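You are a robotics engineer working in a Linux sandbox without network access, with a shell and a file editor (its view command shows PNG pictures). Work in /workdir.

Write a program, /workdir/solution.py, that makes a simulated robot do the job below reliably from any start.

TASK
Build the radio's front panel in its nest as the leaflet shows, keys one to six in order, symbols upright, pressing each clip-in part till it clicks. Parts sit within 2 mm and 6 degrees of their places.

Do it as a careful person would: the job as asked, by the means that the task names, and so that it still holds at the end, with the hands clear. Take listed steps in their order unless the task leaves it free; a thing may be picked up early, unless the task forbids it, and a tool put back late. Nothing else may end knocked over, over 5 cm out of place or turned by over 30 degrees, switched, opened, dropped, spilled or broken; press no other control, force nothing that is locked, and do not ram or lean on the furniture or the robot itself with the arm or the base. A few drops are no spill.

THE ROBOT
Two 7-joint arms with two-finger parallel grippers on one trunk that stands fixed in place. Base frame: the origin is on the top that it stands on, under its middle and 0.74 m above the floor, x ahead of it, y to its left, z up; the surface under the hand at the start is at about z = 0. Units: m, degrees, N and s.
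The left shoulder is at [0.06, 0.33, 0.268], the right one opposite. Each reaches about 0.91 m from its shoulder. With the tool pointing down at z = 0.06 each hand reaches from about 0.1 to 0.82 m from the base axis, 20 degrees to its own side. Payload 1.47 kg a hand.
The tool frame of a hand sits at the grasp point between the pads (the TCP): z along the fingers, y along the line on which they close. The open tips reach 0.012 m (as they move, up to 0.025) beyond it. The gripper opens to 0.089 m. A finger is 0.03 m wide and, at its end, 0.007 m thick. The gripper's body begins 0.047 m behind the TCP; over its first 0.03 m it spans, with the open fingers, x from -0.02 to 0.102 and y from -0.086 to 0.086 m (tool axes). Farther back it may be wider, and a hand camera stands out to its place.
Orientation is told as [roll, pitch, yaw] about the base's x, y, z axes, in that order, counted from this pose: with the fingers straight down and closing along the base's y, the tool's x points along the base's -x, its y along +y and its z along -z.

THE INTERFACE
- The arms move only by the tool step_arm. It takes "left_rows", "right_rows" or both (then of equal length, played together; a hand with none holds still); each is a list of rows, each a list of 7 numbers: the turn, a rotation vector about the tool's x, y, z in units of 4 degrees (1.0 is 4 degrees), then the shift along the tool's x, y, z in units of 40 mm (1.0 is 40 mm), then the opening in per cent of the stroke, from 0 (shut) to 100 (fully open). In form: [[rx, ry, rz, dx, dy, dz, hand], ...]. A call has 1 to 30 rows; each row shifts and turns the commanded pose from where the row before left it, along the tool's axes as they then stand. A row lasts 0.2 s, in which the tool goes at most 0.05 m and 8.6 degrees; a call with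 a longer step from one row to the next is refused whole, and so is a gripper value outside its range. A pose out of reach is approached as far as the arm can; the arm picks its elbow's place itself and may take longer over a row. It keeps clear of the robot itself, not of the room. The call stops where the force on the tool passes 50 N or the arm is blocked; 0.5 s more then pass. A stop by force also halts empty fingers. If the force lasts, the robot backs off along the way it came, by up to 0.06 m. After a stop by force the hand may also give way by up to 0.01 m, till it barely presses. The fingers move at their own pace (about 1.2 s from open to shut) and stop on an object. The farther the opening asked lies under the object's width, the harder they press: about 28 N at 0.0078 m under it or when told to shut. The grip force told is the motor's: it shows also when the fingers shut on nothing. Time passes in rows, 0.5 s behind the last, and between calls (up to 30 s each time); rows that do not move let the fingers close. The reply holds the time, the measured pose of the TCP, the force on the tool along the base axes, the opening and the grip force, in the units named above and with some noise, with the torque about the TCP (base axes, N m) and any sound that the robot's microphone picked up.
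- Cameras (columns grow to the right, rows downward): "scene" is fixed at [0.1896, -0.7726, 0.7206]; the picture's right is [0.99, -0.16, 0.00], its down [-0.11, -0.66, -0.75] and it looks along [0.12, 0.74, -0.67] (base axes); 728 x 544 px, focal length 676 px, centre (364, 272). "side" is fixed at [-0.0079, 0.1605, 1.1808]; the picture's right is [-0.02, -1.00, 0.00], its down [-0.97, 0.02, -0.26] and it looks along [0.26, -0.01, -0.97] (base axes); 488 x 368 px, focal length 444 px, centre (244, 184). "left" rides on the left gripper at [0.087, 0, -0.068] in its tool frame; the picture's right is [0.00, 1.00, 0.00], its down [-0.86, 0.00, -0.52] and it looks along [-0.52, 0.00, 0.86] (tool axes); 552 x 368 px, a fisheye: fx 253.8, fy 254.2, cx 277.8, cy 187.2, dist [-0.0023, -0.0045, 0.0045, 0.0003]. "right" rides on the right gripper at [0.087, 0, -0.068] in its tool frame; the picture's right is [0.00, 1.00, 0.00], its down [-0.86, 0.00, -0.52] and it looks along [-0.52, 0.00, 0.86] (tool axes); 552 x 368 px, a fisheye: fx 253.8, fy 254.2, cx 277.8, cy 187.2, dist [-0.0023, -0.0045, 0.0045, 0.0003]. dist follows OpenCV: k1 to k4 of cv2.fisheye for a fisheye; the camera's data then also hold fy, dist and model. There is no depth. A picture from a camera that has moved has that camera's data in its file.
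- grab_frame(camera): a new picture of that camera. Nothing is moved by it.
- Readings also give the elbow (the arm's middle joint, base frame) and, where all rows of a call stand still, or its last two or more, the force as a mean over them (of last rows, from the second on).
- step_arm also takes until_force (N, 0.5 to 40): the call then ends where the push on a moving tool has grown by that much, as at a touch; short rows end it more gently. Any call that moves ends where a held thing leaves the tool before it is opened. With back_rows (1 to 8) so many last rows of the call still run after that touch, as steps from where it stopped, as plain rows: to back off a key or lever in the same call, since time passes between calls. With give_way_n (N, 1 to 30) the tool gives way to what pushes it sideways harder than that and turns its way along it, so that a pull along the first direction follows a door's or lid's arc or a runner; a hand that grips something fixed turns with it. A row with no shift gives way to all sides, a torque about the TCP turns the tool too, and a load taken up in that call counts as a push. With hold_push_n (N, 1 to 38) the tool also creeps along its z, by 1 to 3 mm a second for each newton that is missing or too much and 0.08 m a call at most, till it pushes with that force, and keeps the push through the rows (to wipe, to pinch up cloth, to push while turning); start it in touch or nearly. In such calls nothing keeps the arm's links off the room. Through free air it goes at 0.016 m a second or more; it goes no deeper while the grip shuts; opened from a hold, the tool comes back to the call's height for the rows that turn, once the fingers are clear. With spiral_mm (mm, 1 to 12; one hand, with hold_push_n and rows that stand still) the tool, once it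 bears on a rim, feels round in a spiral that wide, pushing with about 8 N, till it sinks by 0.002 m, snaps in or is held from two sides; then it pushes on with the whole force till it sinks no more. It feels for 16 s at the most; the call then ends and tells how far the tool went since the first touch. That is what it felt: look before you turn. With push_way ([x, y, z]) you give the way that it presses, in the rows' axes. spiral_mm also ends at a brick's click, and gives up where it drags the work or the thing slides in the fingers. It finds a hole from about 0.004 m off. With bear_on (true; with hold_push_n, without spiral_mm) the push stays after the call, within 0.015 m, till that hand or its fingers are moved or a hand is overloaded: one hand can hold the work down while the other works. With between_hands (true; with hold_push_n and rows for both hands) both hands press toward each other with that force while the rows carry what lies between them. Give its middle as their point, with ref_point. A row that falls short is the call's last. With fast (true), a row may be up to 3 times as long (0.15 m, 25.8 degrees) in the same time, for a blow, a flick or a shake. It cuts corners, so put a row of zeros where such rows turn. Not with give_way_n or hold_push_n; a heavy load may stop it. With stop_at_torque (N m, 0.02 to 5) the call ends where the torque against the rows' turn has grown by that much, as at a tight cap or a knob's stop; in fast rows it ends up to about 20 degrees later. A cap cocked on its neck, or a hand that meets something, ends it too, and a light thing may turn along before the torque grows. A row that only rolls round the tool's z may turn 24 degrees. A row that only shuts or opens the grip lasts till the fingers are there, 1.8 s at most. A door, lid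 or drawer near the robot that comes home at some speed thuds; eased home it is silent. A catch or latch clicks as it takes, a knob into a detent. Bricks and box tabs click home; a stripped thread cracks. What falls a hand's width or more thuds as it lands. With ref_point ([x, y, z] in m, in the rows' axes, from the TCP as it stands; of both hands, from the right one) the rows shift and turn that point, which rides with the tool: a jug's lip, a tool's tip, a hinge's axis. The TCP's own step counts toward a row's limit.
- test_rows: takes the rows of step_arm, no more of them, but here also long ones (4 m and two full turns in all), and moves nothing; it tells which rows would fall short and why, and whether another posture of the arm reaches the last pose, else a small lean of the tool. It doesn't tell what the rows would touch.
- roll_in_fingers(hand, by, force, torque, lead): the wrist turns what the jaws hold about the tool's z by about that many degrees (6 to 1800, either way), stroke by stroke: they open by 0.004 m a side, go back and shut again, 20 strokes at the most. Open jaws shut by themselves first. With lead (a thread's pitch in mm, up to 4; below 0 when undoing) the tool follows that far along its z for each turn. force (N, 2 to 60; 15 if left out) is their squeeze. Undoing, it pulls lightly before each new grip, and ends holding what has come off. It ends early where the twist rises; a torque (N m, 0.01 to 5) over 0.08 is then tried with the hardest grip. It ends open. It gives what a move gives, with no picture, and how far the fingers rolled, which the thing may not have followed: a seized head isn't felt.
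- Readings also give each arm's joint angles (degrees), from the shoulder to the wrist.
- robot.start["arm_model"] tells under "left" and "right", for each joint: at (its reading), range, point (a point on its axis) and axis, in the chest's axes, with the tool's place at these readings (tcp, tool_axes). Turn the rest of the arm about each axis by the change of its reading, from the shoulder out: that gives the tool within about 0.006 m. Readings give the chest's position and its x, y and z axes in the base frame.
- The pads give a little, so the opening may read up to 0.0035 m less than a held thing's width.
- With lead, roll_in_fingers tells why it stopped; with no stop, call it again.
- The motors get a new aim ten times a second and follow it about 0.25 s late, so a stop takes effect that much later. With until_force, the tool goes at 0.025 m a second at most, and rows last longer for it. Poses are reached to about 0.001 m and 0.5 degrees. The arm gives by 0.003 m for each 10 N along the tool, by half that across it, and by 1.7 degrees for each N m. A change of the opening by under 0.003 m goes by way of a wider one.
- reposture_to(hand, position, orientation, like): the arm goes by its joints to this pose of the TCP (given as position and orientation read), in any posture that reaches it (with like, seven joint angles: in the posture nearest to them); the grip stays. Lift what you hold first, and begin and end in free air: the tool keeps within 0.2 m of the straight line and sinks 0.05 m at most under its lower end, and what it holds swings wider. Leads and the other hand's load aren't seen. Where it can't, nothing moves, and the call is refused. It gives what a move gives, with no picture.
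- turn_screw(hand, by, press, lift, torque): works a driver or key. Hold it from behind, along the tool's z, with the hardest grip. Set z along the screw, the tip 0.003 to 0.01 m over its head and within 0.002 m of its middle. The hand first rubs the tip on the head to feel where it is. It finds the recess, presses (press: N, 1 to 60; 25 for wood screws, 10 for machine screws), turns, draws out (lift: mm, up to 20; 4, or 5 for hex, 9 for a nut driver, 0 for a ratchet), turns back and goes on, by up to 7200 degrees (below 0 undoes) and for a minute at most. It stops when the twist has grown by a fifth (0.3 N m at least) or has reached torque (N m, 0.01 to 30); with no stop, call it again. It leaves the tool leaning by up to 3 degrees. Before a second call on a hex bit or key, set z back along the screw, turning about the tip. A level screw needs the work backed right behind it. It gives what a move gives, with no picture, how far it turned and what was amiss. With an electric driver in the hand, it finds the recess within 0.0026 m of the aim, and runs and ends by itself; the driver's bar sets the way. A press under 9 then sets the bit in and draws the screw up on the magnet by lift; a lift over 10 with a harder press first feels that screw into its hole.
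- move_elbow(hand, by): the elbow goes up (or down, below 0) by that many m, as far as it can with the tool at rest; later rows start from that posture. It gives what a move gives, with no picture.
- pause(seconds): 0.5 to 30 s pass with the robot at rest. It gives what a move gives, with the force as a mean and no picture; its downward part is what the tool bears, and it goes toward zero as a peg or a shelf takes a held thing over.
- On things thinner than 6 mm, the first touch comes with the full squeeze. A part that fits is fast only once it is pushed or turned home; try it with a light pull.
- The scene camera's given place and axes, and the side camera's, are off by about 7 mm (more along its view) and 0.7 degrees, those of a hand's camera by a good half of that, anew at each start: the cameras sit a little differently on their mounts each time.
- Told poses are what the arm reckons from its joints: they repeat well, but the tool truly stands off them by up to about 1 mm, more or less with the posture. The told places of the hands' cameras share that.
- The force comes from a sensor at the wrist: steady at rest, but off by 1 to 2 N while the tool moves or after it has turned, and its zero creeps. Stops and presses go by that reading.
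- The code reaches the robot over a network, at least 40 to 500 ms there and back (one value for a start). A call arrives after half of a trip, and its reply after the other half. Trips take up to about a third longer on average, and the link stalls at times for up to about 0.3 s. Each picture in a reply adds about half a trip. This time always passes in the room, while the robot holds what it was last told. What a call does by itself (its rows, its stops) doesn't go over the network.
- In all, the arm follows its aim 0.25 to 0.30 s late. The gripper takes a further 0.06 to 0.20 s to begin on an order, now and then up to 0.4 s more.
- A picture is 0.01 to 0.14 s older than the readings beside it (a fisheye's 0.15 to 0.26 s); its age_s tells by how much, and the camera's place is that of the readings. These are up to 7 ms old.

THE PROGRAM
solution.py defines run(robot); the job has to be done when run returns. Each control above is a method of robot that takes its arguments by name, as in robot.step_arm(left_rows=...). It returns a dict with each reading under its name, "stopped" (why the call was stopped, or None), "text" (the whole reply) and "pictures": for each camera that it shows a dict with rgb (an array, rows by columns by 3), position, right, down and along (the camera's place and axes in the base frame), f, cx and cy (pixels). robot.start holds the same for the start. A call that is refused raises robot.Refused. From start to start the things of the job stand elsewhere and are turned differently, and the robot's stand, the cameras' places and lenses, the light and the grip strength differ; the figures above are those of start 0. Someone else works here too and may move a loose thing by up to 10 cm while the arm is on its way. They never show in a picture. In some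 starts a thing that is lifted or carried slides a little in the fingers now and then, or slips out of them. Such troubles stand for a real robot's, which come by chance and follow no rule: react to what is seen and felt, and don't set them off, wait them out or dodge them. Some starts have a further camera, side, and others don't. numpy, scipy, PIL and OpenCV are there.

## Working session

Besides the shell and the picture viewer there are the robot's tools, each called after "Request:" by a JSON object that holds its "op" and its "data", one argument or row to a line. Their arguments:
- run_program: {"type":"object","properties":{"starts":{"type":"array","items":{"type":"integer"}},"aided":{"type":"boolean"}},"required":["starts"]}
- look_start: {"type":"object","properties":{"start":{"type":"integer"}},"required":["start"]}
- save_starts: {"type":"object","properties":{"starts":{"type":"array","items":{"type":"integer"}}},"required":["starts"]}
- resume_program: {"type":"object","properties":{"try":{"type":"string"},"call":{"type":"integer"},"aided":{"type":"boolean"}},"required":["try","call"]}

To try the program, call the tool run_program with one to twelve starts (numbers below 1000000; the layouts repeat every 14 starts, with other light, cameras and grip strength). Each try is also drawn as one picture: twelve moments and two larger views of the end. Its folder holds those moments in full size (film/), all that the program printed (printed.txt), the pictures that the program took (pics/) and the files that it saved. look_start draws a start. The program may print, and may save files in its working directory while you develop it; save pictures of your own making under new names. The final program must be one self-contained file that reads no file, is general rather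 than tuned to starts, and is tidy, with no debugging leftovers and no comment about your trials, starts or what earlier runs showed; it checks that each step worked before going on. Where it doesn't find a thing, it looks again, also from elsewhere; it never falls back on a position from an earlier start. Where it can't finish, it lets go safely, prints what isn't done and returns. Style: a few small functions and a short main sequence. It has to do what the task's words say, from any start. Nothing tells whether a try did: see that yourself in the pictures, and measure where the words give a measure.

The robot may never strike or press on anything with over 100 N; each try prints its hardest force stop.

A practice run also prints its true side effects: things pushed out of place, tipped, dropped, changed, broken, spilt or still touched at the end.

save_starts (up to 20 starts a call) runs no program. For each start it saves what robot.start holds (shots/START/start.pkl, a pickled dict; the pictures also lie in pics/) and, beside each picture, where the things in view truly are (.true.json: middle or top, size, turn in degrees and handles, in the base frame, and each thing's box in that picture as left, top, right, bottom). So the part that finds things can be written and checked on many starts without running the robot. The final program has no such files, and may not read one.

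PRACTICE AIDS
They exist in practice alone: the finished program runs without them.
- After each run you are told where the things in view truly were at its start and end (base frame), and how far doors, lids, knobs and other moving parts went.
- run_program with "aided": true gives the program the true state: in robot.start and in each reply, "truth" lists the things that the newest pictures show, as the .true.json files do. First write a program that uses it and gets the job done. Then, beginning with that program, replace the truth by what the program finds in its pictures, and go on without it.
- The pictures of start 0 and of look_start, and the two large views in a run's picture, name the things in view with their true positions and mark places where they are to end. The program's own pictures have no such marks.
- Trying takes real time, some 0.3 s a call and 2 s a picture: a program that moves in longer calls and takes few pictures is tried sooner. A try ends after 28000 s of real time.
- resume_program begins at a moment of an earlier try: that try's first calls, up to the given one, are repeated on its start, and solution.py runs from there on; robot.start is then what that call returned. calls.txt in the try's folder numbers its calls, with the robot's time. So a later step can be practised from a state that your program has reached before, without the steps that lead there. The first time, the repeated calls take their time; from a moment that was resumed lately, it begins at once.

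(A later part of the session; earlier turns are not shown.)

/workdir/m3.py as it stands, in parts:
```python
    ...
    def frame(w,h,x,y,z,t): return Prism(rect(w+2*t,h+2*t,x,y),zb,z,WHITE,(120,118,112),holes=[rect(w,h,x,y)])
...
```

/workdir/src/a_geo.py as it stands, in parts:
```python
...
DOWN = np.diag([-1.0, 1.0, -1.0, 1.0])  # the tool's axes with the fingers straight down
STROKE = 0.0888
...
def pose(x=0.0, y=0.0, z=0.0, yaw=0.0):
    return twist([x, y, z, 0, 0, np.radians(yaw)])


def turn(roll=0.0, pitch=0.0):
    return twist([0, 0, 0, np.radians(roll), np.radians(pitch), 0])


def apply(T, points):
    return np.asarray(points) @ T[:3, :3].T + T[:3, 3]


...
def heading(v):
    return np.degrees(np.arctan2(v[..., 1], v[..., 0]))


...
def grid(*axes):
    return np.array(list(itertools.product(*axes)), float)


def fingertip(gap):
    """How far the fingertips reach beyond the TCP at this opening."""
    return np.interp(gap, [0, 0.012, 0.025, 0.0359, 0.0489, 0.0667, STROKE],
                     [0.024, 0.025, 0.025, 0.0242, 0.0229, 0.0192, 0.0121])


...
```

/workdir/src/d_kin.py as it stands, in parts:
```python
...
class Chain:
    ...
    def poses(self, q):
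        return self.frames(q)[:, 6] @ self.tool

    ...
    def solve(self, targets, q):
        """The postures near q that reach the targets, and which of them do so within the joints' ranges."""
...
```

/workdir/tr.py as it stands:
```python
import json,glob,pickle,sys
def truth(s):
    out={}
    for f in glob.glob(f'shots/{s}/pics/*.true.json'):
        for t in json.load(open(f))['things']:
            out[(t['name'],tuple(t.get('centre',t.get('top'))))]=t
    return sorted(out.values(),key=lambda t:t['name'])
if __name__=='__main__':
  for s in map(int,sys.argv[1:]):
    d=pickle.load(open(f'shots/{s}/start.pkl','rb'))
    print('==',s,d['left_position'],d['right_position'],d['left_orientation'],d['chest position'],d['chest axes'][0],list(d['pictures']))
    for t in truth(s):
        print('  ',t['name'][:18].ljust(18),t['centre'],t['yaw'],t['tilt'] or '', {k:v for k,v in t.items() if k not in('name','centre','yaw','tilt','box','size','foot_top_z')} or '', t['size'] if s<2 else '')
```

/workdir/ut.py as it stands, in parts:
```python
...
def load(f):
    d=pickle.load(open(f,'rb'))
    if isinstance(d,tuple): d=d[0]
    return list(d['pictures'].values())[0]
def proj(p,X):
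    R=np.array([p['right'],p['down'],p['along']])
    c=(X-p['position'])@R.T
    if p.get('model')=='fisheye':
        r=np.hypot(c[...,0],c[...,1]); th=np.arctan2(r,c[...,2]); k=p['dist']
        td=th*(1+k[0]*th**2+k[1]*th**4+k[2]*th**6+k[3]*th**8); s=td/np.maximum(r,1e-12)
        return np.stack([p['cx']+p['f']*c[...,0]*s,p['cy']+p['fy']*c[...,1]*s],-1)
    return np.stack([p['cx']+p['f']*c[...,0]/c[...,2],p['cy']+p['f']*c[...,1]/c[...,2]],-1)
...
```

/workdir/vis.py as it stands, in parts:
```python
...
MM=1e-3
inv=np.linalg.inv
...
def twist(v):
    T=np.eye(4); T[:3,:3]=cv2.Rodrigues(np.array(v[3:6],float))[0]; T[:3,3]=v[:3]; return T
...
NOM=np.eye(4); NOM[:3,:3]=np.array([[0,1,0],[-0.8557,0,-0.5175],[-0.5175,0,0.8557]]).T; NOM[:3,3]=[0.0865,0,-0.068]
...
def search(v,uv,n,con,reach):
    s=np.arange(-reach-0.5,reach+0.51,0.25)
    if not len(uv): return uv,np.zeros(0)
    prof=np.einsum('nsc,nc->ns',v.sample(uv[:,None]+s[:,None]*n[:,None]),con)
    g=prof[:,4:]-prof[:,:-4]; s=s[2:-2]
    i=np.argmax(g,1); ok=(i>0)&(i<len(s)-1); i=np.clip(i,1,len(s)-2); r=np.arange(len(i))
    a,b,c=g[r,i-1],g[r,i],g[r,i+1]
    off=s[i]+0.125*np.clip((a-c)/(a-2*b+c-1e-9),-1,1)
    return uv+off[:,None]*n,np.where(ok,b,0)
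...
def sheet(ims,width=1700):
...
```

```bash
cd /workdir && python3 - <<'E'
import pickle,re,collections
am,ch,log=pickle.load(open('runs/014_start0/log.pkl','rb'))
c=collections.Counter(re.sub(r'[\d.,]+ ?','#',e[5])[:400] for e in log if e[0]=='test' and not re.search(r'\(row (\d+): ([^;]*)',e[5]))
print(c)
print([e[5] for e in log if e[0]=='test' and not re.search(r'\(row (\d+): ([^;]*)',e[5])][:4])
print(set(k for e in log if e[0]=='went' for k in e[4]))
print([e[4]['text'] for e in log if e[0]=='went'][5][:600])
E
```

```text
Counter({'every row is in reach': 36})
['every row is in reach', 'every row is in reach', 'every row is in reach', 'every row is in reach']
{'right_orientation', 'left_grasp_force', 'left_joint angles', 'left_contact_force', 'right_contact_force', 'right_elbow', 'chest axes', 'right_finger_gap', 'stopped', 'right_grasp_force', 'right_joint angles', 'left_position', 'left_moment', 'right_position', 'truth', 'pictures', 'right_moment', 'left_finger_gap', 'text', 'left_orientation', 'left_elbow', 't', 'chest position'}
t: 22.1
left_position: [0.2209, 0.5213, 0.3002]
left_orientation: [0.2, -0.1, -129.9]
left_contact_force: [-0.7, 0.4, -0.4]
left_moment: [-0.03, -0.1, 0.0]
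left_finger_gap: 0.05
left_grasp_force: 0.0
left_joint angles: [-48.9, -46.1, -0.9, 142.6, -0.4, 83.6, 0.7]
left_elbow: [-0.0559, 0.1993, 0.5089]
right_position: [0.2628, 0.156, 0.1813]
right_orientation: [-0.1, 20.0, 109.5]
right_contact_force: [-2.4, 3.0, -1.4]
right_moment: [-0.43, -0.4, 0.03]
right_finger_gap: 0.05
right_grasp_force: 0.1
right_joint angles: [70.4, 26.0, 2.8, 88.9, -13.2, 81.7, 147.4]
right_elbow: [0.1161, -0.164, 0.5089
```

```bash
cd /workdir && python3 - <<'E'
import pickle,re,collections
am,ch,log=pickle.load(open('runs/014_start0/log.pkl','rb'))
e=[e for e in log if e[0]=='went'][5]; print([t['name'] for t in e[4]['truth']])
from tr import truth
exec(open('src/a_geo.py').read())
np.set_printoptions(suppress=True,precision=0,linewidth=200)
im=np.full((900,1300,3),255,np.uint8)
col={'bezel':(0,0,0),'knob ring':(0,160,0),'fascia':(200,0,200),'display':(200,100,0),'trim':(0,160,255),'guide':(160,160,160),'key':(0,0,255)}
px=lambda p:(int(650+p[0]*1000),int(500-p[1]*1000))
for s in range(14):
    N=pose(0.295,-0.17,0,-45) if s in(1,6,8,13) else pose(0.29,0.17,0,-90)
    for t in truth(s):
        c=[v for k,v in col.items() if k in t['name']]
        if not c: print(s,t); continue
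        cv2.circle(im,px(apply(inv(N),t['centre'])),6,c[0],2 if s in(1,6,8,13) else -1)
    for b in((0.06,0.33,0),(0.06,-0.33,0),(0,0,0)): cv2.circle(im,px(apply(inv(N),b)),52,(0,0,0),1 if s in(1,6,8,13) else 3)
cv2.rectangle(im,px((-.6,.46)),px((.6,-.34)),(255,0,0)); cv2.rectangle(im,px((-.137,.082)),px((.137,-.082)),(255,0,0))
cv2.imwrite('v/a.png',im)
E
```

```text
['white light guide', 'silver knob ring', 'silver knob ring', 'display', 'number one key', 'number two key', 'number three key', 'number four key', 'number five key', 'number six key', 'red power key', 'blue eject key', 'black bezel', 'silver slot trim', 'black fascia knob', 'black fascia knob']
```

View /workdir/v/a.png

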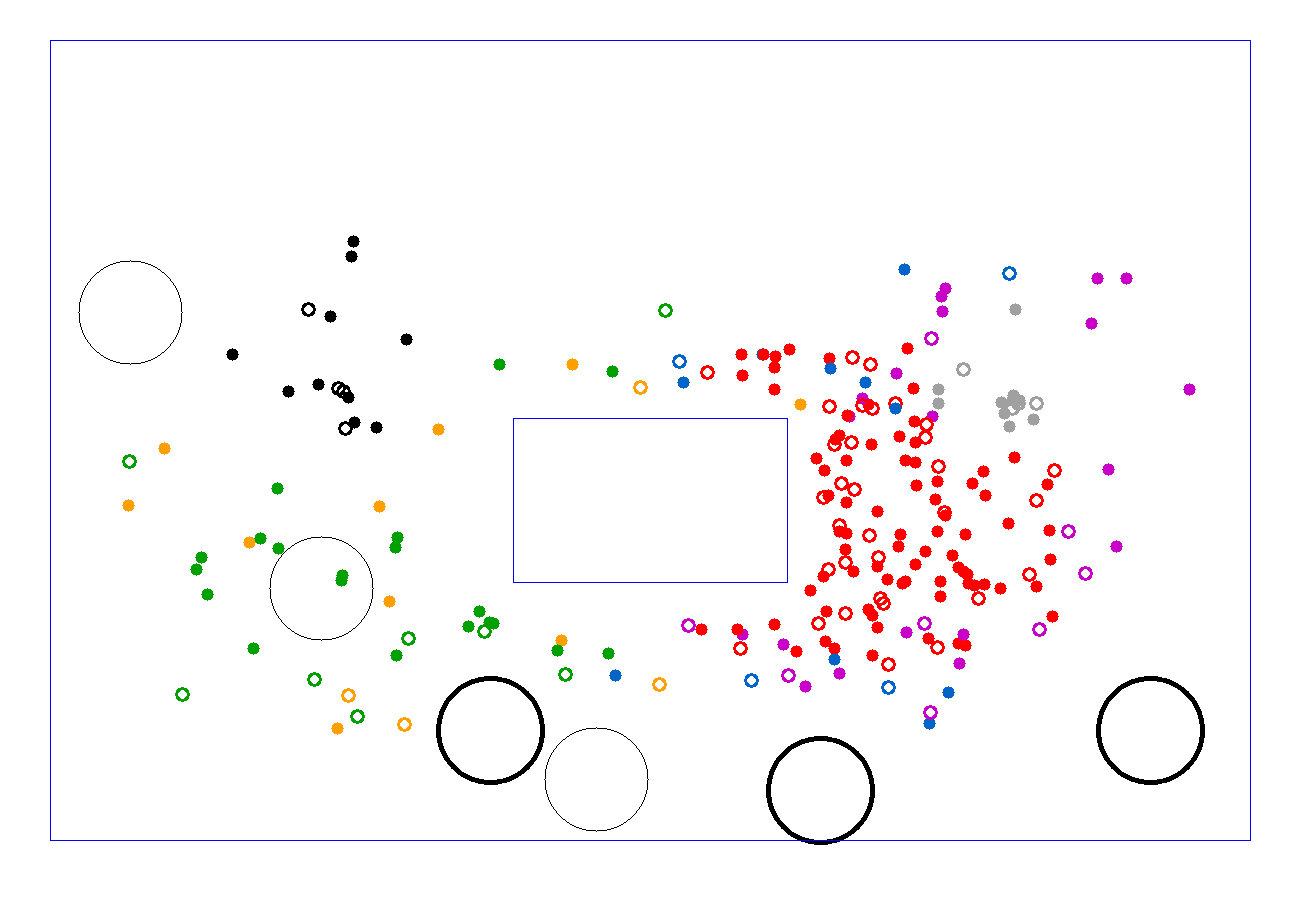

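```bash
cd /workdir && cat > t1.py <<'E'
exec(open('src/a_geo.py').read())
import pickle
from vis import sheet
from ut import load
BENCH=np.array([85.,120,155])
def chroma(rgb):
    r,g,b=np.moveaxis(np.log((rgb+12)/(BENCH+12)),-1,0)
    return (r+g+b)/3,b-r,g-(r+b)/2
def ramp(x,a,b): return np.clip((x-a)/(b-a),0,1)
def features(rgb):
    light,blue,green=chroma(rgb)
    thing=ramp(np.sqrt(blue**2+(2*green)**2+(0.6*np.minimum(light+0.35,0))**2+(0.6*np.maximum(light,0))**2),0.17,0.37)
    return np.stack([np.ones_like(thing),0.9*ramp(light,-0.6,0.1)-0.45,ramp(-blue,0.8,1.3)-ramp(blue,-0.1,0.3),ramp(green,0.1,0.3)],-1)*thing[...,None]
def balanced(rgb):
    soft=cv2.GaussianBlur(rgb,(0,0),1.5)
    light,blue,green=chroma(soft)
    bench=(abs(blue)<0.3)&(abs(green)<0.12)&(light>-0.6)
    local=np.median(soft[bench],0)
    for lim in(0.25,0.15):
        light,blue,green=chroma(soft*BENCH/local)
        w=((np.hypot(blue,2*green)<lim)&(abs(light)<3*lim)).astype(np.float32)[...,None]
        s=cv2.blur(cv2.blur(np.dstack([soft*w,w]),(45,45)),(45,45))
        local=(s[...,:3]+0.003*local)/(s[...,3:]+0.003)
    return rgb*BENCH/local
P=[load(f'runs/{n}.pkl') for n in('005_start14/nest3','005_start14/five1','005_start14/ring1','005_start14/trim1','007_start28/left7','007_start28/keys2_1','007_start28/bezel_1','007_start28/disp_0','010_start0/black_bezel0_done','009_start0/red_power_key0_done')]
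P+=[pickle.load(open(f'shots/{s}/start.pkl','rb'))['pictures'][c] for s,c in((1,'right'),(2,'right'),(3,'right'),(6,'right'),(8,'right'),(9,'right'),(13,'right'),(5,'left'))]
ims=[]
for p in P:
    n=balanced(p['rgb'].astype(np.float32)); F=features(cv2.GaussianBlur(n,(0,0),0.7))
    v=np.clip(np.dstack([F[...,0]*.5+F[...,1]*.7-F[...,2]*.5,F[...,0]*.5+F[...,1]*.7+F[...,3]*.5,F[...,0]*.5+F[...,1]*.7+F[...,2]*.5])*255,0,255).astype(np.uint8)
    ims.append(cv2.resize(np.hstack([p['rgb'][...,::-1],v]),(660,220),interpolation=cv2.INTER_AREA)); print(p['rgb'].shape,p['f'],end=' ')
cv2.imwrite('v/a.png',sheet(ims,2000))
E
python3 t1.py
```

```text
(368, 552, 3) 253.8 (368, 552, 3) 253.8 (368, 552, 3) 253.8 (368, 552, 3) 253.8 (368, 552, 3) 253.8 (368, 552, 3) 253.8 (368, 552, 3) 253.8 (368, 552, 3) 253.8 (368, 552, 3) 253.8 (368, 552, 3) 253.8 (368, 552, 3) 253.8 (368, 552, 3) 253.8 (368, 552, 3) 253.8 (368, 552, 3) 253.8 (368, 552, 3) 253.8 (368, 552, 3) 253.8 (368, 552, 3) 253.8 (368, 552, 3) 253.8 
```

View /workdir/v/a.png

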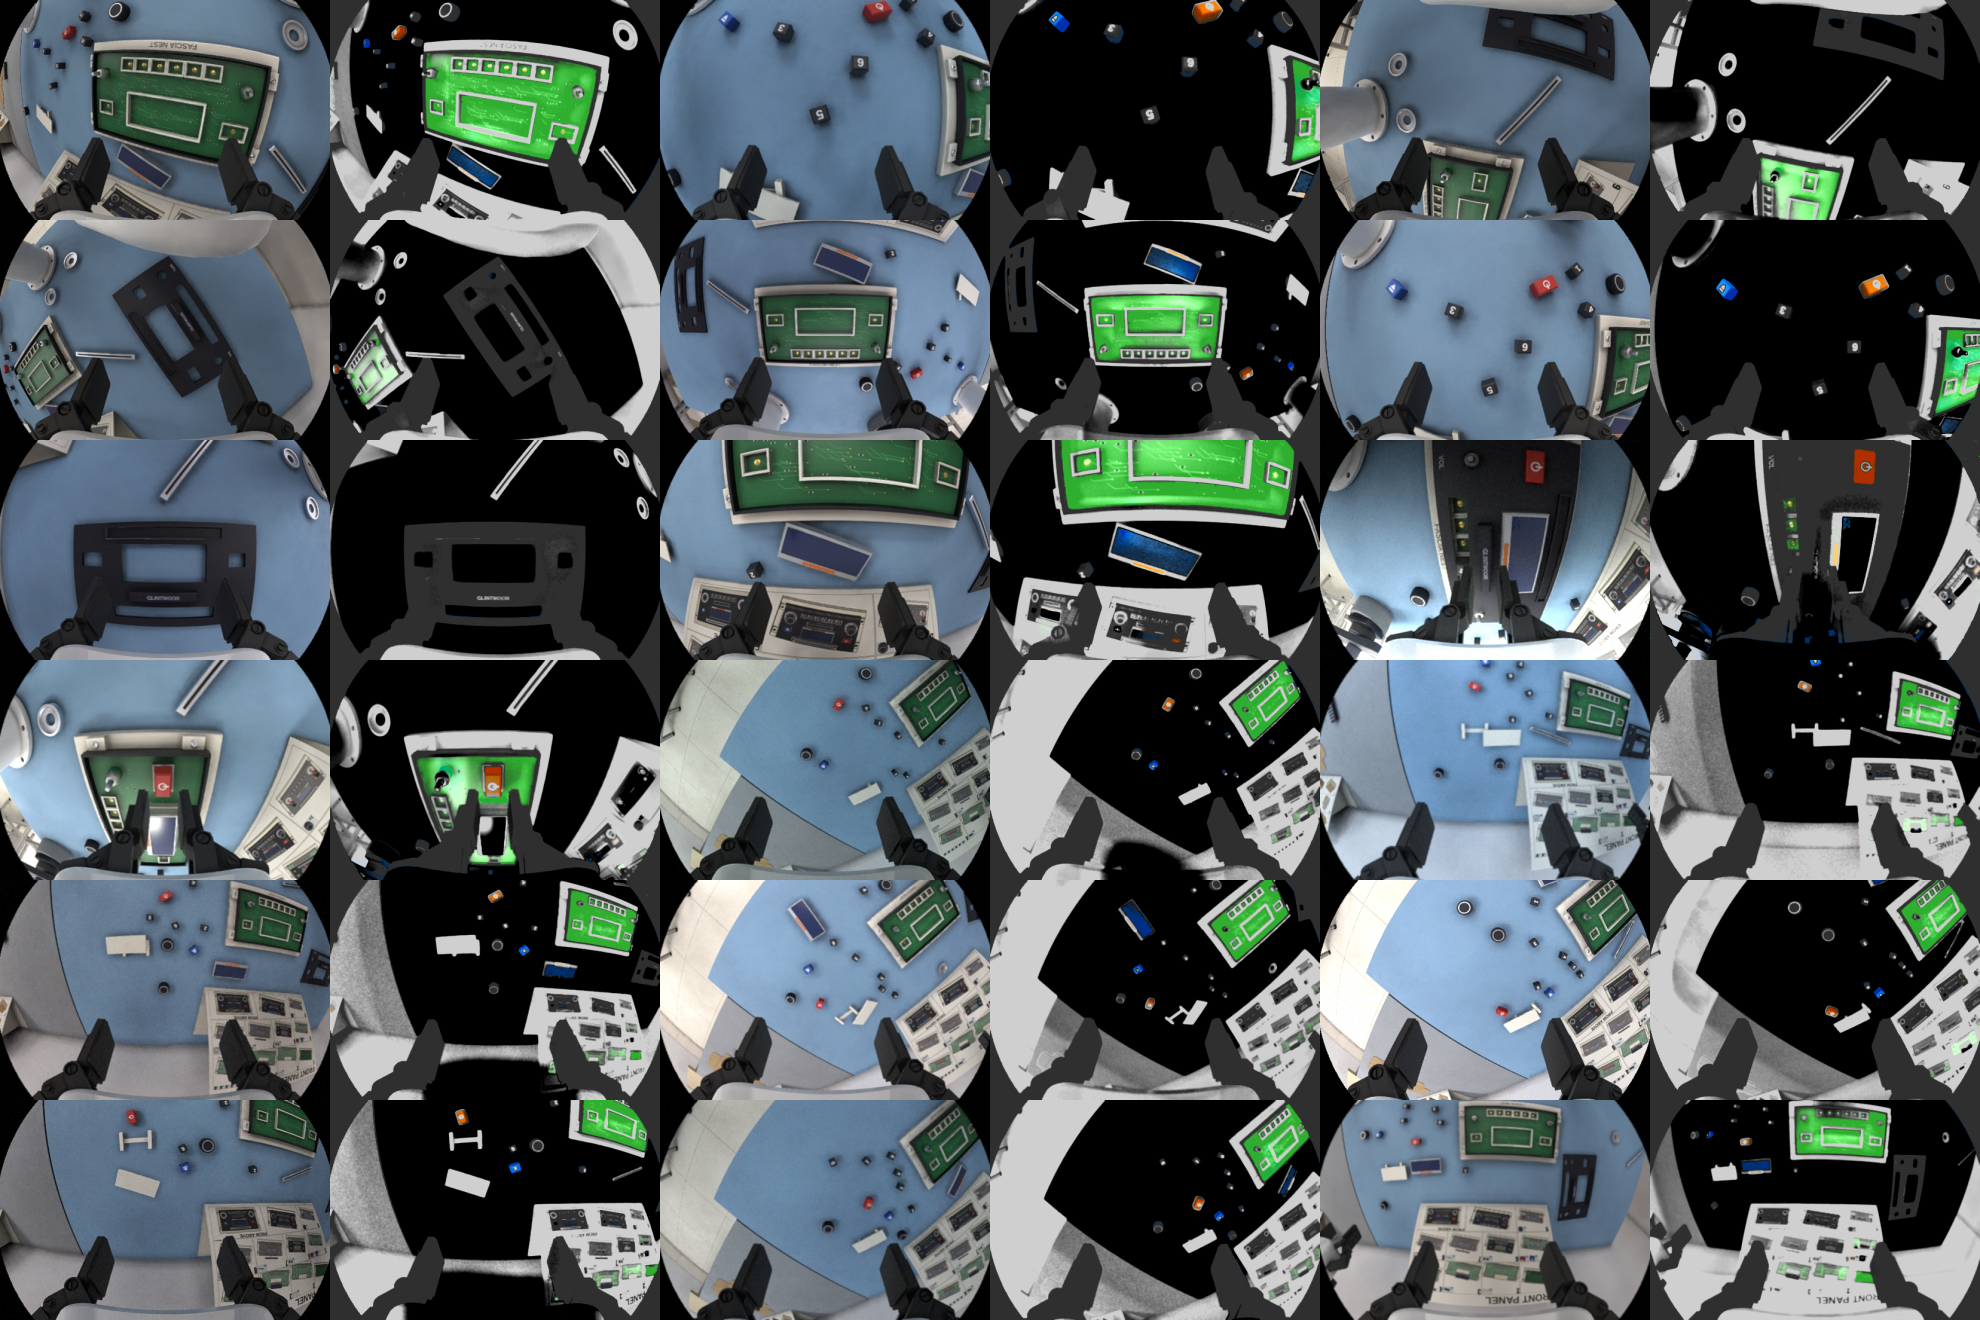

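```bash
cd /workdir && cat > src/b_shapes.py <<'E'
# ---------------------------------------------------------------- shapes

BENCH = np.float32([85, 120, 155])
WHITE, GREY, BLACK, BEIGE = (185, 182, 172), (120, 118, 112), (30, 30, 33), (150, 143, 130)
RED, BLUE, NAVY, ORANGE, GREEN = (160, 35, 35), (30, 55, 130), (45, 52, 95), (210, 110, 50), (35, 85, 45)
ANY = (np.nan,) * 3  # a colour that can't be relied on


def rect(width, depth, x=0, y=0):
    return np.array([[-1, -1], [1, -1], [1, 1], [-1, 1]]) * [width / 2, depth / 2] + [x, y]


def disc(diameter, x=0, y=0):
    angles = np.arange(32) * np.pi / 16
    return np.c_[np.cos(angles), np.sin(angles)] * diameter / 2 + [x, y]


class Prism:
    """An upright block with a convex outline and convex holes.  A shape is a list of these."""

    def __init__(self, outline, low, high, top, side=None, holes=()):
        self.loops = [loop * MM for loop in (outline, *holes)]
        self.z = np.array([low, high]) * MM
        self.top, self.side = top, side or top
        points, ways = [], []
        for loop in self.loops:
            lower, upper = (np.c_[loop, np.full(len(loop), z)] for z in self.z)
            lines = list(zip(upper, np.roll(upper, 1, 0)))
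            if high - low > 0.3:
                lines += [*zip(lower, np.roll(lower, 1, 0)), *zip(lower, upper)]
            for a, b in lines:
                count = int(norm(b - a) / (1.5 * MM)) + 1
                points.append(np.linspace(a, b, 2 * count + 1)[1::2])
                ways.append(np.tile((b - a) / norm(b - a), (count, 1)))
        self.edges = np.stack([np.vstack(points), np.vstack(ways)], 1)

    def cast(self, eye, rays):
        """How far each ray goes till it meets the block, and whether it meets its top."""
        def span(loop):
            normals = (np.roll(loop, -1, 0) - loop)[:, ::-1] * [1, -1]
            rate = rays[:, :2] @ normals.T + 1e-15
            t = np.sum(normals * (loop - eye[:2]), 1) / rate
            return np.where(rate < 0, t, -99).max(1), np.where(rate > 0, t, 99).min(1)

        levels = (self.z - eye[2]) / (rays[:, 2:] + 1e-15)
        enter, leave = span(self.loops[0])
        enter, leave = np.maximum(enter, levels.min(1)), np.minimum(leave, levels.max(1))
        for hole in self.loops[1:]:
            a, b = span(hole)
            enter = np.where((a < enter) & (enter < b), b, enter)
        return np.where((enter < leave) & (enter > 0), enter, np.inf), enter == levels[:, 1]


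def trace(scene, eye, rays):
    """The distance and the colour that each ray meets in a list of (shape, pose)."""
    depth, colour = np.full(len(rays), np.inf), np.tile(BENCH, (len(rays), 1))
    for shape, T in scene:
        local = apply(inv(T), eye), rays @ T[:3, :3]
        for prism in shape:
            distance, on_top = prism.cast(*local)
            nearer = distance < depth
            depth[nearer] = distance[nearer]
            colour[nearer] = np.where(on_top[nearer, None], prism.top, prism.side)
    return depth, colour


def finger_shape(gap):
    y, z = gap / 2 / MM, fingertip(gap) / MM
    return [Prism(rect(width + 3, thick + 2, 0, side * (y + thick / 2)), z - far, z - near + 1, ANY)
            for side in (-1, 1) for width, thick, near, far in ((30, 7, 0, 45), (32, 15, 13, 45), (40, 90, 33, 100))
            ] + [Prism(rect(70, 130), -100, -47, ANY)]


def key_shape(width, depth, colour):
    return [Prism(rect(width, depth), 0, 17.8, colour), Prism(rect(width - 2.4, depth - 2.4), 17.8, 19, colour)]


KEY_SEATS = [(22 * i - 55, -46) for i in range(6)]
SHAFTS = [(-96, -32), (96, -32)]
NEST = [Prism(rect(274, 163), 0, 11.3, BEIGE, ANY), Prism(rect(242, 131), 19, 20.4, GREEN),
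        Prism(rect(243, 132), 11.3, 28.6, BLACK, holes=[rect(235, 124.6)]),
        Prism(rect(131.3, 19.3, 0, -46), 20.4, 26.2, WHITE, GREY, [rect(17.3, 15.3, *at) for at in KEY_SEATS]),
        *(Prism(rect(w + 4, d + 4, x, y), 20.4, top, WHITE, GREY, [rect(w, d, x, y)])
          for w, d, x, y, top in ((101, 45, 0, 16, 27.6), (29.3, 17.3, -92, 20, 26.2), (23.3, 17.3, 92, 20, 26.2))),
        *(Prism(rect(16, 26, *at), 0, 26, ANY) for at in grid((-129, 129), (-50, 50))),
        *(Prism(rect(width, width, *at), 0, top, ANY) for at in SHAFTS for width, top in ((15, 39), (7, 52)))]
GUIDE = [Prism(rect(100, 44), 0, 4, WHITE, GREY)]
DISPLAY = [Prism(rect(100, 44), 0, 13.4, WHITE, GREY), Prism(rect(98.6, 42.6), 13.4, 14, WHITE),
           Prism(rect(94.3, 33.2, 0, 2.1), 14, 14.05, NAVY), Prism(rect(40, 4.4, 0, -18), 14, 14.05, ORANGE)]
NUMBER_KEY = key_shape(16, 14, BLACK)
BEZEL = [Prism(rect(243, 132), 0, 5.5, BLACK, holes=[
             rect(101.6, 45.7, 0, 16), rect(127.8, 15.7, 0, -46), rect(29.6, 17.6, -92, 20), rect(23.6, 17.6, 92, 20),
             *(disc(16.5, *at) for at in SHAFTS)]),
         Prism(rect(80, 12, 0, -22), 5.5, 17, BLACK), Prism(rect(141, 15, 0, 53), 5.5, 10, BLACK, holes=[rect(137, 11, 0, 53)])]
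TRIM = [Prism(rect(136, 10), 0, 12, WHITE, ANY), Prism(rect(126, 2.6), 12, 12.05, BLACK)]
RING = [Prism(disc(41), 0, 8, WHITE, ANY, [disc(35)]), Prism(disc(40), 0, 2.2, WHITE, ANY, [disc(16.7)])]
KNOB = [Prism(disc(31), 0, 17.8, BLACK), Prism(disc(28.6), 17.8, 19, BLACK),
        Prism(disc(25), 19, 19.05, WHITE, holes=[disc(21.5)])]


E
cat > src/c_vision.py <<'E'
# ---------------------------------------------------------------- pictures

def ramp(x, low, high):
    return np.clip((x - low) / (high - low), 0, 1)


def tints(rgb):
    """How much lighter, bluer and greener than the bench a colour is."""
    r, g, b = np.moveaxis(np.log((np.maximum(rgb, 0) + 12) / (BENCH + 12)), -1, 0)
    return (r + g + b) / 3, b - r, g - (r + b) / 2


def features(rgb):
    """Per pixel: not bench, light or dark, red or blue, green.  All are zero on the bench."""
    light, blue, green = tints(rgb)
    unlike = ramp(norm([blue, 2 * green, 0.6 * (light - np.clip(light, -0.35, 0))], axis=0), 0.17, 0.37)
    kinds = [np.ones_like(light), 0.9 * ramp(light, -0.6, 0.1) - 0.45,
             ramp(-blue, 0.8, 1.3) - ramp(blue, -0.1, 0.3), ramp(green, 0.1, 0.3)]
    return np.float32(np.stack(kinds, -1) * unlike[..., None])


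def balanced(rgb):
    """The picture with its colour cast and shading taken out, so that the bench has its own colour."""
    soft = cv2.GaussianBlur(rgb, (0, 0), 1.5)
    colour = BENCH
    for blue_limit, green_limit in ((0.3, 0.12), (0.2, 0.07)):
        light, blue, green = tints(soft * BENCH / colour)
        bench = (abs(blue) < blue_limit) & (abs(green) < green_limit) & (light > -0.6)
        if bench.any():
            colour = np.median(soft[bench], 0)
    sums = np.dstack([soft * bench[..., None], bench])
    sums = cv2.blur(cv2.blur(sums, (55, 55)), (55, 55))
    return rgb * BENCH * (sums[..., 3:] + 0.03) / (sums[..., :3] + 0.03 * colour)


def sample(image, pixels, how=cv2.INTER_LINEAR):
    return cv2.remap(image, np.float32(pixels), None, how)


class View:
    """A picture from a hand's camera, and where it was taken."""

    def __init__(self, picture, tool, mount, gap):
        self.rgb = balanced(np.float32(picture["rgb"]))
        self.features = features(cv2.GaussianBlur(self.rgb, (0, 0), 0.6))
        self.focal = np.array([picture["f"], picture["fy"]])
        self.centre = np.array([picture["cx"], picture["cy"]]) - 0.4
        self.bend = np.r_[picture["dist"][::-1], 1]
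        self.tool, self.mount = tool, mount
        self.hand = [(finger_shape(gap), tool)]

    @property
    def camera(self):
        return self.tool @ self.mount

    @property
    def eye(self):
        return self.camera[:3, 3]

    def lens(self, points):
        """Pixels of points given in the camera's frame."""
        radius = norm(points[..., :2], axis=-1, keepdims=True) + 1e-12
        angle = np.arctan2(radius, points[..., 2:])
        return self.centre + self.focal * points[..., :2] / radius * angle * np.polyval(self.bend, angle ** 2)

    def project(self, points):
        return self.lens(apply(inv(self.camera), points))

    def rays(self, pixels):
        """Directions of pixels in the camera's frame."""
        flat = (pixels - self.centre) / self.focal
        angle = radius = norm(flat, axis=-1, keepdims=True) + 1e-12
        for _ in range(4):
            angle = radius / np.polyval(self.bend, angle ** 2)
        return np.concatenate([flat / radius * np.sin(angle), np.cos(angle)], -1)

    def inside(self, pixels):
        size = np.array(self.rgb.shape[1::-1])
        return ((pixels > 4) & (pixels < size - 5)).all(-1) & (norm(pixels - self.centre, axis=-1) < 0.475 * size[0])

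    def sees(self, points, scene=()):
        """Which points are in the picture, and not behind the hand or a thing of the scene."""
        seen = self.inside(self.project(points))
        seen[seen] = trace([*self.hand, *scene], self.eye, points[seen] - self.eye)[0] > 1
        return seen

    def edges(self, shape, T, reach, scene=()):
        """Where the edges of a shape, at T in the camera's frame, are found within reach pixels."""
        points, ways = np.vstack([prism.edges for prism in shape]).swapaxes(0, 1)
        shown = self.inside(self.lens(apply(T, points)))
        points, ways = points[shown], ways[shown]
        pixels = self.lens(apply(T, points))
        across = (self.lens(apply(T, points + 1e-5 * ways)) - pixels)[:, ::-1] * [-1, 1]
        across /= norm(across, axis=1, keepdims=True) + 1e-12
        beside = pixels[:, None] + np.c_[[-1.5, -0.03, 0.03, 1.5]] * across[:, None]
        scene = [(shape, T)] + [(s, inv(self.camera) @ place) for s, place in (*self.hand, *scene)]
        depth, colour = trace(scene, np.zeros(3), self.rays(beside.reshape(-1, 2)))
        jumps = np.diff(colour.reshape(-1, 4, 3), axis=1)
        sizes = norm(jumps, axis=2)
        plain = (sizes[:, 1] > 25) & (sizes[:, 0] + sizes[:, 2] < 1)
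        plain &= depth.reshape(-1, 4)[:, 1:3].min(1) > norm(apply(T, points), axis=1) - 0.5 * MM
        points, pixels, across = points[plain], pixels[plain], across[plain]
        offset, strength = self.steepest(pixels, across, jumps[plain, 1] / sizes[plain, 1:2], reach)
        return points, pixels + offset[:, None] * across, across, ramp(strength, 3, 20)

    def steepest(self, pixels, across, contrast, reach):
        """Where, on a short line through each pixel, the colour changes fastest in the expected way."""
        if not len(pixels):
            return np.zeros(0), np.zeros(0)
        steps = np.arange(-reach - 0.5, reach + 0.51, 0.25)
        colours = sample(self.rgb, pixels[:, None] + steps[:, None] * across[:, None], cv2.INTER_CUBIC)
        profile = np.einsum("nsc,nc->ns", colours, contrast)
        slope = profile[:, 4:] - profile[:, :-4]
        best = slope[:, 1:-1].argmax(1) + 1
        before, peak, after = (slope[np.arange(len(best)), best + k] for k in (-1, 0, 1))
        offset = steps[best + 2] + 0.125 * np.clip((before - after) / (before - 2 * peak + after - 1e-6), -1, 1)
        bleed = 0.25 * np.sign(contrast.sum(1))  # light bleeds into the darker side
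        return offset + bleed, np.where(peak >= np.maximum(before, after), peak, 0)


def fit_edges(views, shape, place, spread, reaches, scene=()):
    """The numbers x, each about as large as its spread, that lay the shape's edges on those seen.

    place(x) gives the shape's pose in each view's camera frame.  The share of edges found is returned too.
    """
    def misfit(x):
        return np.concatenate([np.sum((view.lens(apply(T, points)) - pixels) * across, 1)
                               for view, T, (points, pixels, across, _) in zip(views, place(x * spread), found)])

    x, unit = np.zeros(len(spread)), np.eye(len(spread))
    for reach in reaches:
        found = [view.edges(shape, T, reach, scene) for view, T in zip(views, place(x * spread))]
        strength = np.concatenate([edges[3] for edges in found])
        before = error = misfit(x)
        J = np.transpose([misfit(x + 1e-3 * e) - before for e in unit]) / 1e-3
        for power in (1, 1, 2, 2, 2, 2):
            weight = 4 * strength / (1 + (4 * error / reach) ** 2) ** power
            step = -np.linalg.solve(J.T @ (J * weight[:, None]) + unit, J.T @ (weight * before) + x)
            error = before + J @ step
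        x = x + step
    return x * spread, np.sum((abs(error) < 0.8) & (strength > 0)) / (len(error) + 3)


def refine(views, shape, T, spread, reaches=(5, 3, 2, 1.5), scene=()):
    """The pose near T whose edges fit the views.  spread: mm and degrees along and about the shape's axes."""
    x, share = fit_edges(views, shape, lambda x: [inv(view.camera) @ T @ twist(x) for view in views],
                         np.r_[np.multiply(spread[:3], MM), np.radians(spread[3:])], reaches, scene)
    return T @ twist(x), share


def patch(frame, half, cell):
    """A square of points in the frame's x-y plane, as rows (y) by columns (x)."""
    steps = cell * np.arange(-round(half / cell), round(half / cell) + 1)
    return apply(frame, np.stack(np.meshgrid(steps, steps, [0]), -1)[:, :, 0])


def extent(shape):
    return max(norm(prism.edges[:, 0], axis=1).max() for prism in shape)


def likeness(seen, known, shape, T, points, eye):
    """How well, from 0 to 1, each cell's surroundings look like the shape as it shows on the points from eye."""
    depth, colour = trace([(shape, T)], eye, (points - eye).reshape(-1, 3))
    drawn = features(colour.reshape(points.shape))
    counts = cv2.dilate(np.float32(depth < np.inf).reshape(points.shape[:2]), np.ones((7, 7))) * ~np.isnan(drawn[..., 0])
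    drawn = np.nan_to_num(drawn)
    power = np.sum(drawn ** 2, -1)

    def correlate(image, template):
        pad = len(template) // 2
        return cv2.matchTemplate(np.pad(np.float32(image), ((pad, pad), (pad, pad), (0, 0))), template, cv2.TM_CCORR)

    seen = seen * known[..., None]
    both = correlate(np.dstack([np.sum(seen ** 2, -1), known]), np.dstack([counts, 0.8 * power]))
    return 2 * correlate(seen, drawn) / (both + 0.2 * power.sum())


def match(view, shape, poses, middle, radius, cell, scene=()):
    """The best fit, within radius of middle, of the shape in any of the poses (given about x = y = 0)."""
    half = 1.15 * extent(shape) + 5 * cell
    points, small = patch(pose(*middle), radius + half, cell), patch(pose(*middle), half, cell)
    seen, known = sample(view.features, view.project(points)), view.sees(points, scene)
    scores = np.array([likeness(seen, known, shape, pose(*middle[:2]) @ T, small, view.eye) for T in poses])
    scores *= norm(points - middle, axis=-1) < radius
    best, row, column = np.unravel_index(scores.argmax(), scores.shape)
    return pose(*points[row, column, :2]) @ poses[best], scores.max()


E
cat > dv.py <<'E'
"dev helpers"
import glob,pickle,time,os,json,sys
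for _f in sorted(glob.glob('/workdir/src/[a-h]_*.py')): exec(compile(open(_f).read(),_f,'exec'))
from vis import sheet,NOM
np.set_printoptions(suppress=True,precision=2,linewidth=220)
def toolof(d,s):
    T=pose(*d[s+'_position']); T[:3,:3]=Rotation.from_euler('xyz',d[s+'_orientation'],degrees=True).as_matrix(); return T@DOWN
def lv(f):
    d,l=pickle.load(open(f,'rb')); s=list(d['pictures'])[0]; return View(d['pictures'][s],toolof(l,s),NOM.copy(),l[s+'_finger_gap'])
def sv(n,s):
    d=pickle.load(open(f'shots/{n}/start.pkl','rb')); return View(d['pictures'][s],toolof(d,s),NOM.copy(),d[s+'_finger_gap'])
def over(v,things,z=2,crop=True,scene=(),gamma=0.8,found=False,text=None,pad=25):
    im=cv2.resize((255*(np.clip(v.rgb,0,255)/255)**gamma).astype(np.uint8)[...,::-1],None,fx=z,fy=z,interpolation=cv2.INTER_CUBIC); A=[]
    for shape,T in things:
        p,q,n,w=v.edges(shape,inv(v.camera)@T,1.5,scene)
        u=np.round((v.project(apply(T,p))+.5)*z-.5).astype(int); im[u[:,1],u[:,0]]=(0,0,255); A.append(u)
        if found: u=np.round((q[w>0]+.5)*z-.5).astype(int); im[u[:,1],u[:,0]]=(0,255,0)
    A=np.vstack(A) if A else []
    if crop and len(A): a=np.maximum(A.min(0)-pad,0); b=A.max(0)+pad; im=im[a[1]:b[1],a[0]:b[0]].copy()
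    if text: cv2.putText(im,text,(2,12),0,0.4,(0,255,255))
    return im
def xyy(T): return np.r_[T[:3,3]*1000,heading(T[:3,0])]
STARTS=sorted(int(x) for x in os.listdir('/workdir/shots'))
E
cat > t2.py <<'E'
from dv import *
def spot_nest(view):
    green=cv2.morphologyEx(np.uint8(view.features[...,3]>0.5),cv2.MORPH_CLOSE,np.ones((7,7)))
    _,_,stats,centres=cv2.connectedComponentsWithStats(green)
    out=[(np.eye(4),0)]
    for i in 1+np.argsort(-stats[1:,4])[:2]:
        ray=view.camera[:3,:3]@view.rays(centres[i])
        if ray[2]<-0.3 and stats[i,4]>500:
            out.append(match(view,NEST,[pose(yaw=a) for a in range(0,360,6)],view.eye+ray*(0.022-view.eye[2])/ray[2],0.08,0.004))
    return max(out,key=lambda o:o[1])
ims=[]
for n in STARTS[:14]:
  for s in('left','right'):
    t=time.time(); v=sv(n,s); T,sc=spot_nest(v); t1=time.time()
    R=[refine([v],NEST,T@pose(yaw=a),(10,10,5,0,0,5),(6,4,3,2,1.5)) for a in(0,180)]
    print(n,s,xyy(T),round(sc,2),xyy(R[0][0]),round(R[0][1],2),round(R[1][1],2),round(t1-t,1),round(time.time()-t1,1))
E
python3 t2.py
```

```text
0 left [290.22 167.91   0.   -90.  ] 0.88 [288.42 167.71  -7.17 -89.79] 0.99 0.73 7.0 1.0
0 right [287.73 166.17   0.   -90.  ] 0.89 [288.   160.88  11.07 -90.03] 0.88 0.69 3.4 0.8
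1 left [ 296.14 -179.5     0.    -48.  ] 0.83 [ 292.73 -176.68    3.26  -45.26] 0.77 0.58 6.8 0.9
1 right [ 295.04 -176.77    0.    -42.  ] 0.92 [ 294.42 -178.1     7.8   -45.03] 0.62 0.47 3.6 1.4
2 left [288.5  169.85   0.   -90.  ] 0.88 [286.42 170.18   0.23 -90.02] 0.99 0.66 3.6 1.0
2 right [287.43 177.54   0.   -90.  ] 0.93 [286.54 175.25   5.06 -90.59] 0.8 0.71 3.6 2.0
3 left [287.35 168.02   0.   -90.  ] 0.95 [285.78 168.47  -4.14 -89.64] 1.0 0.92 3.6 2.0
3 right [288.17 172.63   0.   -90.  ] 0.96 [287.19 172.7   -0.31 -90.25] 0.82 0.73 3.5 1.9
4 left [281.19 167.95   0.   -90.  ] 0.84 [280.24 167.99   8.61 -89.92] 0.96 0.69 7.2 1.0
4 right [284.5  159.54   0.   -90.  ] 0.92 [284.46 168.78  -8.81 -89.46] 0.8 0.66 3.8 1.0
5 left [289.85 175.62   0.   -90.  ] 0.94 [290.83 175.9   -4.16 -90.35] 0.94 0.87 3.6 2.0
5 right [298.65 163.11   0.   -90.  ] 0.91 [297.25 166.01   1.73 -90.37] 0.76 0.63 3.8 1.1
6 left [519.13 399.78   0.   -60.  ] 0.77 [520.47 407.55  -1.69 -58.73] 0.43 0.49 7.2 1.4
6 right [ 297.49 -178.32    0.    -48.  ] 0.93 [ 297.87 -173.23   -6.85  -45.07] 0.81 0.58 3.6 1.7
7 left [290.92 173.21   0.   -90.  ] 0.96 [290.95 174.64  -6.96 -90.24] 1.0 0.93 3.6 2.0
7 right [283.55 171.81   0.   -90.  ] 0.91 [285.47 175.87  -4.7  -90.51] 0.8 0.67 3.6 1.1
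8 left [ 297.06 -174.96    0.    -42.  ] 0.86 [ 295.99 -174.62   -3.97  -44.68] 0.76 0.81 8.9 1.5
8 right [ 286.25 -165.66    0.    -48.  ] 0.88 [ 285.86 -176.87   17.07  -45.34] 0.6 0.41 3.9 1.0
9 left [287.8  169.23   0.   -90.  ] 0.83 [286.75 169.64   1.05 -89.48] 0.91 0.66 7.0 0.9
9 right [282.49 166.29   0.   -90.  ] 0.87 [282.87 170.43  -3.25 -89.95] 0.87 0.69 3.7 0.8
10 left [290.39 168.04   0.   -90.  ] 0.94 [289.65 168.76   0.31 -89.84] 0.97 0.89 8.2 1.5
10 right [282.59 170.9    0.   -90.  ] 0.96 [282.82 171.27  -2.75 -89.93] 0.85 0.66 3.6 1.8
11 left [ 778.94 -107.89    0.     90.  ] 0.66 [ 776.15 -110.94   -0.66   89.9 ] 0.31 0.35 6.8 2.0
11 right [286.4 175.5   0.  -90. ] 0.88 [285.33 172.96  12.64 -90.24] 0.81 0.64 3.7 0.9
12 left [287.55 168.98   0.   -90.  ] 0.96 [286.28 168.51   2.05 -90.49] 1.0 0.92 3.7 2.3
12 right [284.31 173.43   0.   -90.  ] 0.95 [283.89 174.69  -0.15 -89.87] 0.81 0.7 4.0 2.5
13 left [ 302.45 -162.79    0.    -48.  ] 0.84 [ 296.88 -163.11   -0.25  -45.32] 0.56 0.56 8.1 1.1
13 right [ 295.18 -169.81    0.    -42.  ] 0.89 [ 294.59 -174.25   10.4   -45.1 ] 0.55 0.47 4.4 1.5
```

```bash
cd /workdir && python3 - <<'E'
import glob,pickle,json
seen={}
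for f in glob.glob('runs/0*/*.pkl'):
    d=pickle.load(open(f,'rb'))
    if isinstance(d,tuple) and len(d)==2:
        for r in d:
            for t in r.get('truth',[]): seen.setdefault(t['name'],t)
for f in glob.glob('**/*.true.json',recursive=True):
    for t in json.load(open(f))['things']: seen.setdefault(t['name'],t)
print(list(seen)); print(seen.get('leaflet'))
from dv import *
from ut import load,undist
ims=[cv2.resize(load(f'runs/003_start0/{n}.pkl')['rgb'][::-1,::-1,::-1],None,fx=1.1,fy=1.1) for n in('a','b0','b2','b4','b8','c0')]
cv2.imwrite('v/a.png',sheet(ims,1900))
E
```

```text
['white light guide', 'silver knob ring', 'display', 'number one key', 'number two key', 'number three key', 'number four key', 'number five key', 'number six key', 'red power key', 'blue eject key', 'black bezel', 'silver slot trim', 'black fascia knob']
None
```

View /workdir/v/a.png

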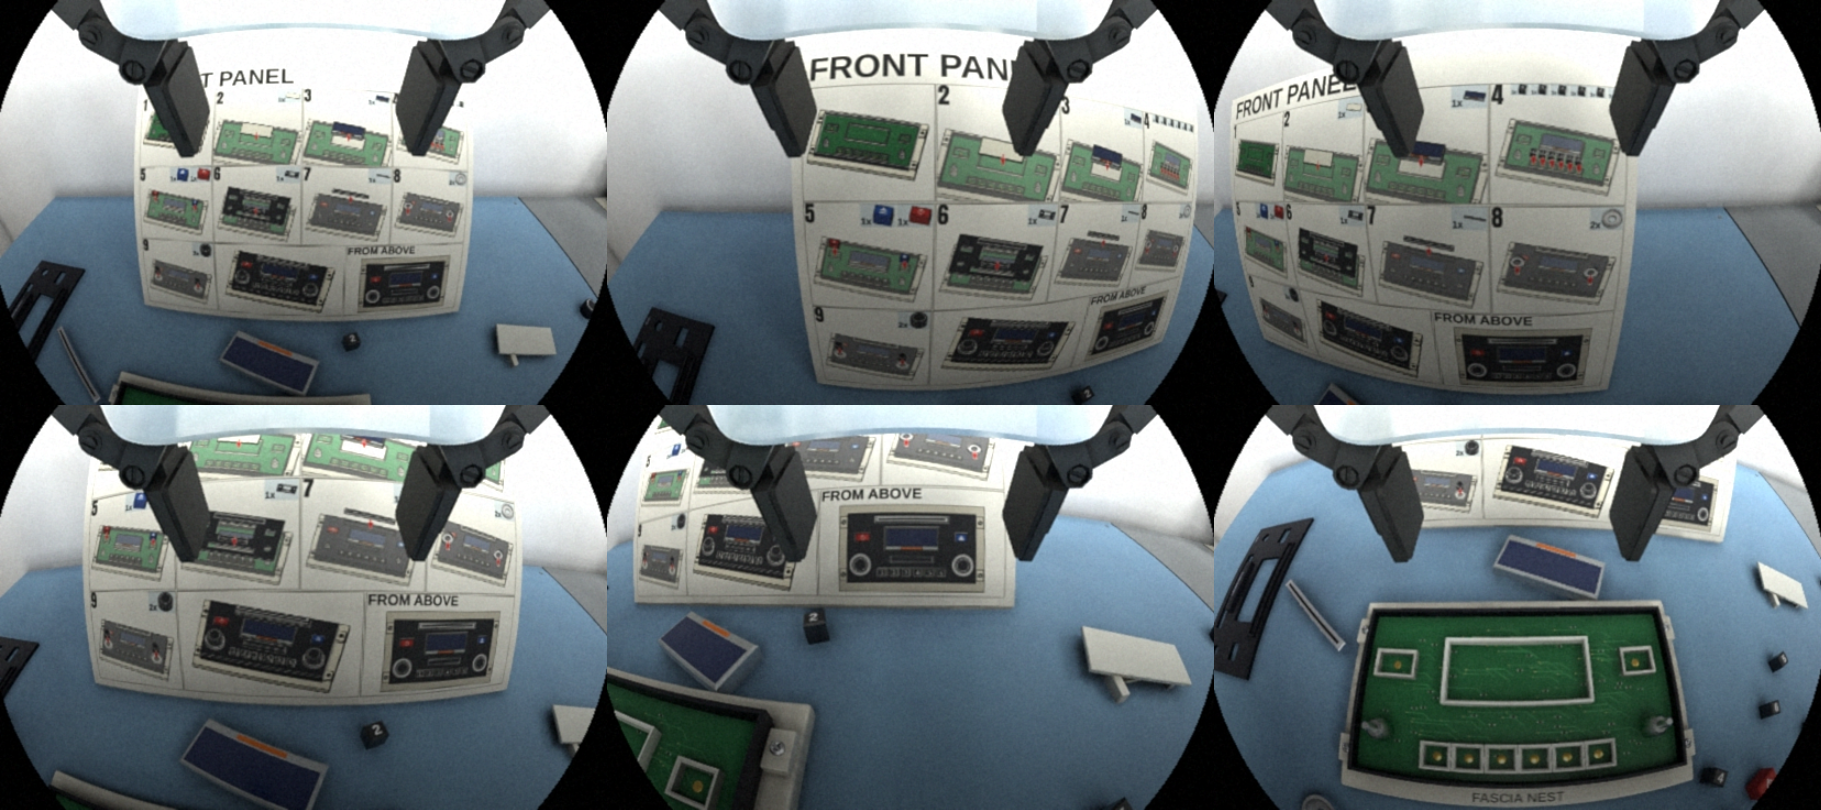

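```bash
cd /workdir && python3 - <<'E'
s=open('src/b_shapes.py').read()
old=s[s.index("        def span(loop):"):s.index("        for hole in self.loops[1:]:")]
new='''        def span(loop):
            normals = (np.roll(loop, -1, 0) - loop)[:, ::-1] * [1, -1]
            rate = normals @ rays[:, :2].T + 1e-15
            t = np.sum(normals * (loop - eye[:2]), 1, keepdims=True) / rate
            return np.where(rate < 0, t, -99).max(0), np.where(rate > 0, t, 99).min(0)

        to_bottom, to_top = (self.z[:, None] - eye[2]) / (rays[:, 2] + 1e-15)
        enter, leave = span(self.loops[0])
        enter, leave = np.maximum(enter, np.minimum(to_bottom, to_top)), np.minimum(leave, np.maximum(to_bottom, to_top))
'''
s=s.replace(old,new).replace("enter == levels[:, 1]","enter == to_top")
open('src/b_shapes.py','w').write(s)
E
cat > t3.py <<'E'
from dv import *
from ut import load,ray,proj
def v3(n):
    p=load(f'runs/003_start0/{n}.pkl'); T=np.eye(4); u,_,vt=np.linalg.svd(np.array([p['right'],p['down'],p['along']]).T); T[:3,:3]=u@vt; T[:3,3]=p['position']
    return View(p,T@inv(NOM),NOM,STROKE)
V=[v3(n) for n in('a','b0','b2','b4','b6','b8','c0','c1')]
for W in(420,426,432,438):
  for lean in(55,60):
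    S=[Prism(rect(W,200,0,100),-0.1,0,BEIGE)]
    T,sh=refine(V,S,pose(0.468,0.102,0.002,-91)@turn(roll=lean),(10,10,10,5,1,3),(10,8,6,4,3,2))
    print(W,T[:3,3]*1000,Rotation.from_matrix(T[:3,:3]).as_euler('xyz',degrees=True),sh)
s=pickle.load(open('shots/0/start.pkl','rb'))['pictures']
ims=[]
for c in('scene','side'):
    im=cv2.resize(s[c]['rgb'][...,::-1],(900,675)); k=900/s[c]['rgb'].shape[1]
    u=proj(s[c],apply(T,np.c_[rect(432,312,0,156)*MM,np.zeros(4)]))*k; cv2.polylines(im,[u.astype(np.int32)],True,(0,0,255)); ims.append(im)
cv2.imwrite('v/a.png',sheet(ims,1900))
E
python3 t3.py
```

```text
420 [472.28 100.68  -0.47] [ 60.1   -0.01 -91.05] 0.6174931472713681
420 [472.27 100.68  -0.47] [ 60.1   -0.01 -91.05] 0.6172439571392973
426 [474.14 102.25  -3.76] [ 60.44  -0.58 -91.25] 0.5871604938271605
426 [474.14 102.25  -3.76] [ 60.44  -0.58 -91.25] 0.5871604938271605
432 [474.47 104.71  -4.12] [ 59.79  -0.75 -91.41] 0.5472989489122464
432 [474.48 104.71  -4.13] [ 59.81  -0.74 -91.41] 0.5503667481662592
438 [474.19 102.74  -3.81] [ 56.34  -0.6  -91.25] 0.4635151515151515
438 [474.19 102.93  -3.81] [ 56.38  -0.58 -91.24] 0.4629000969932105
```

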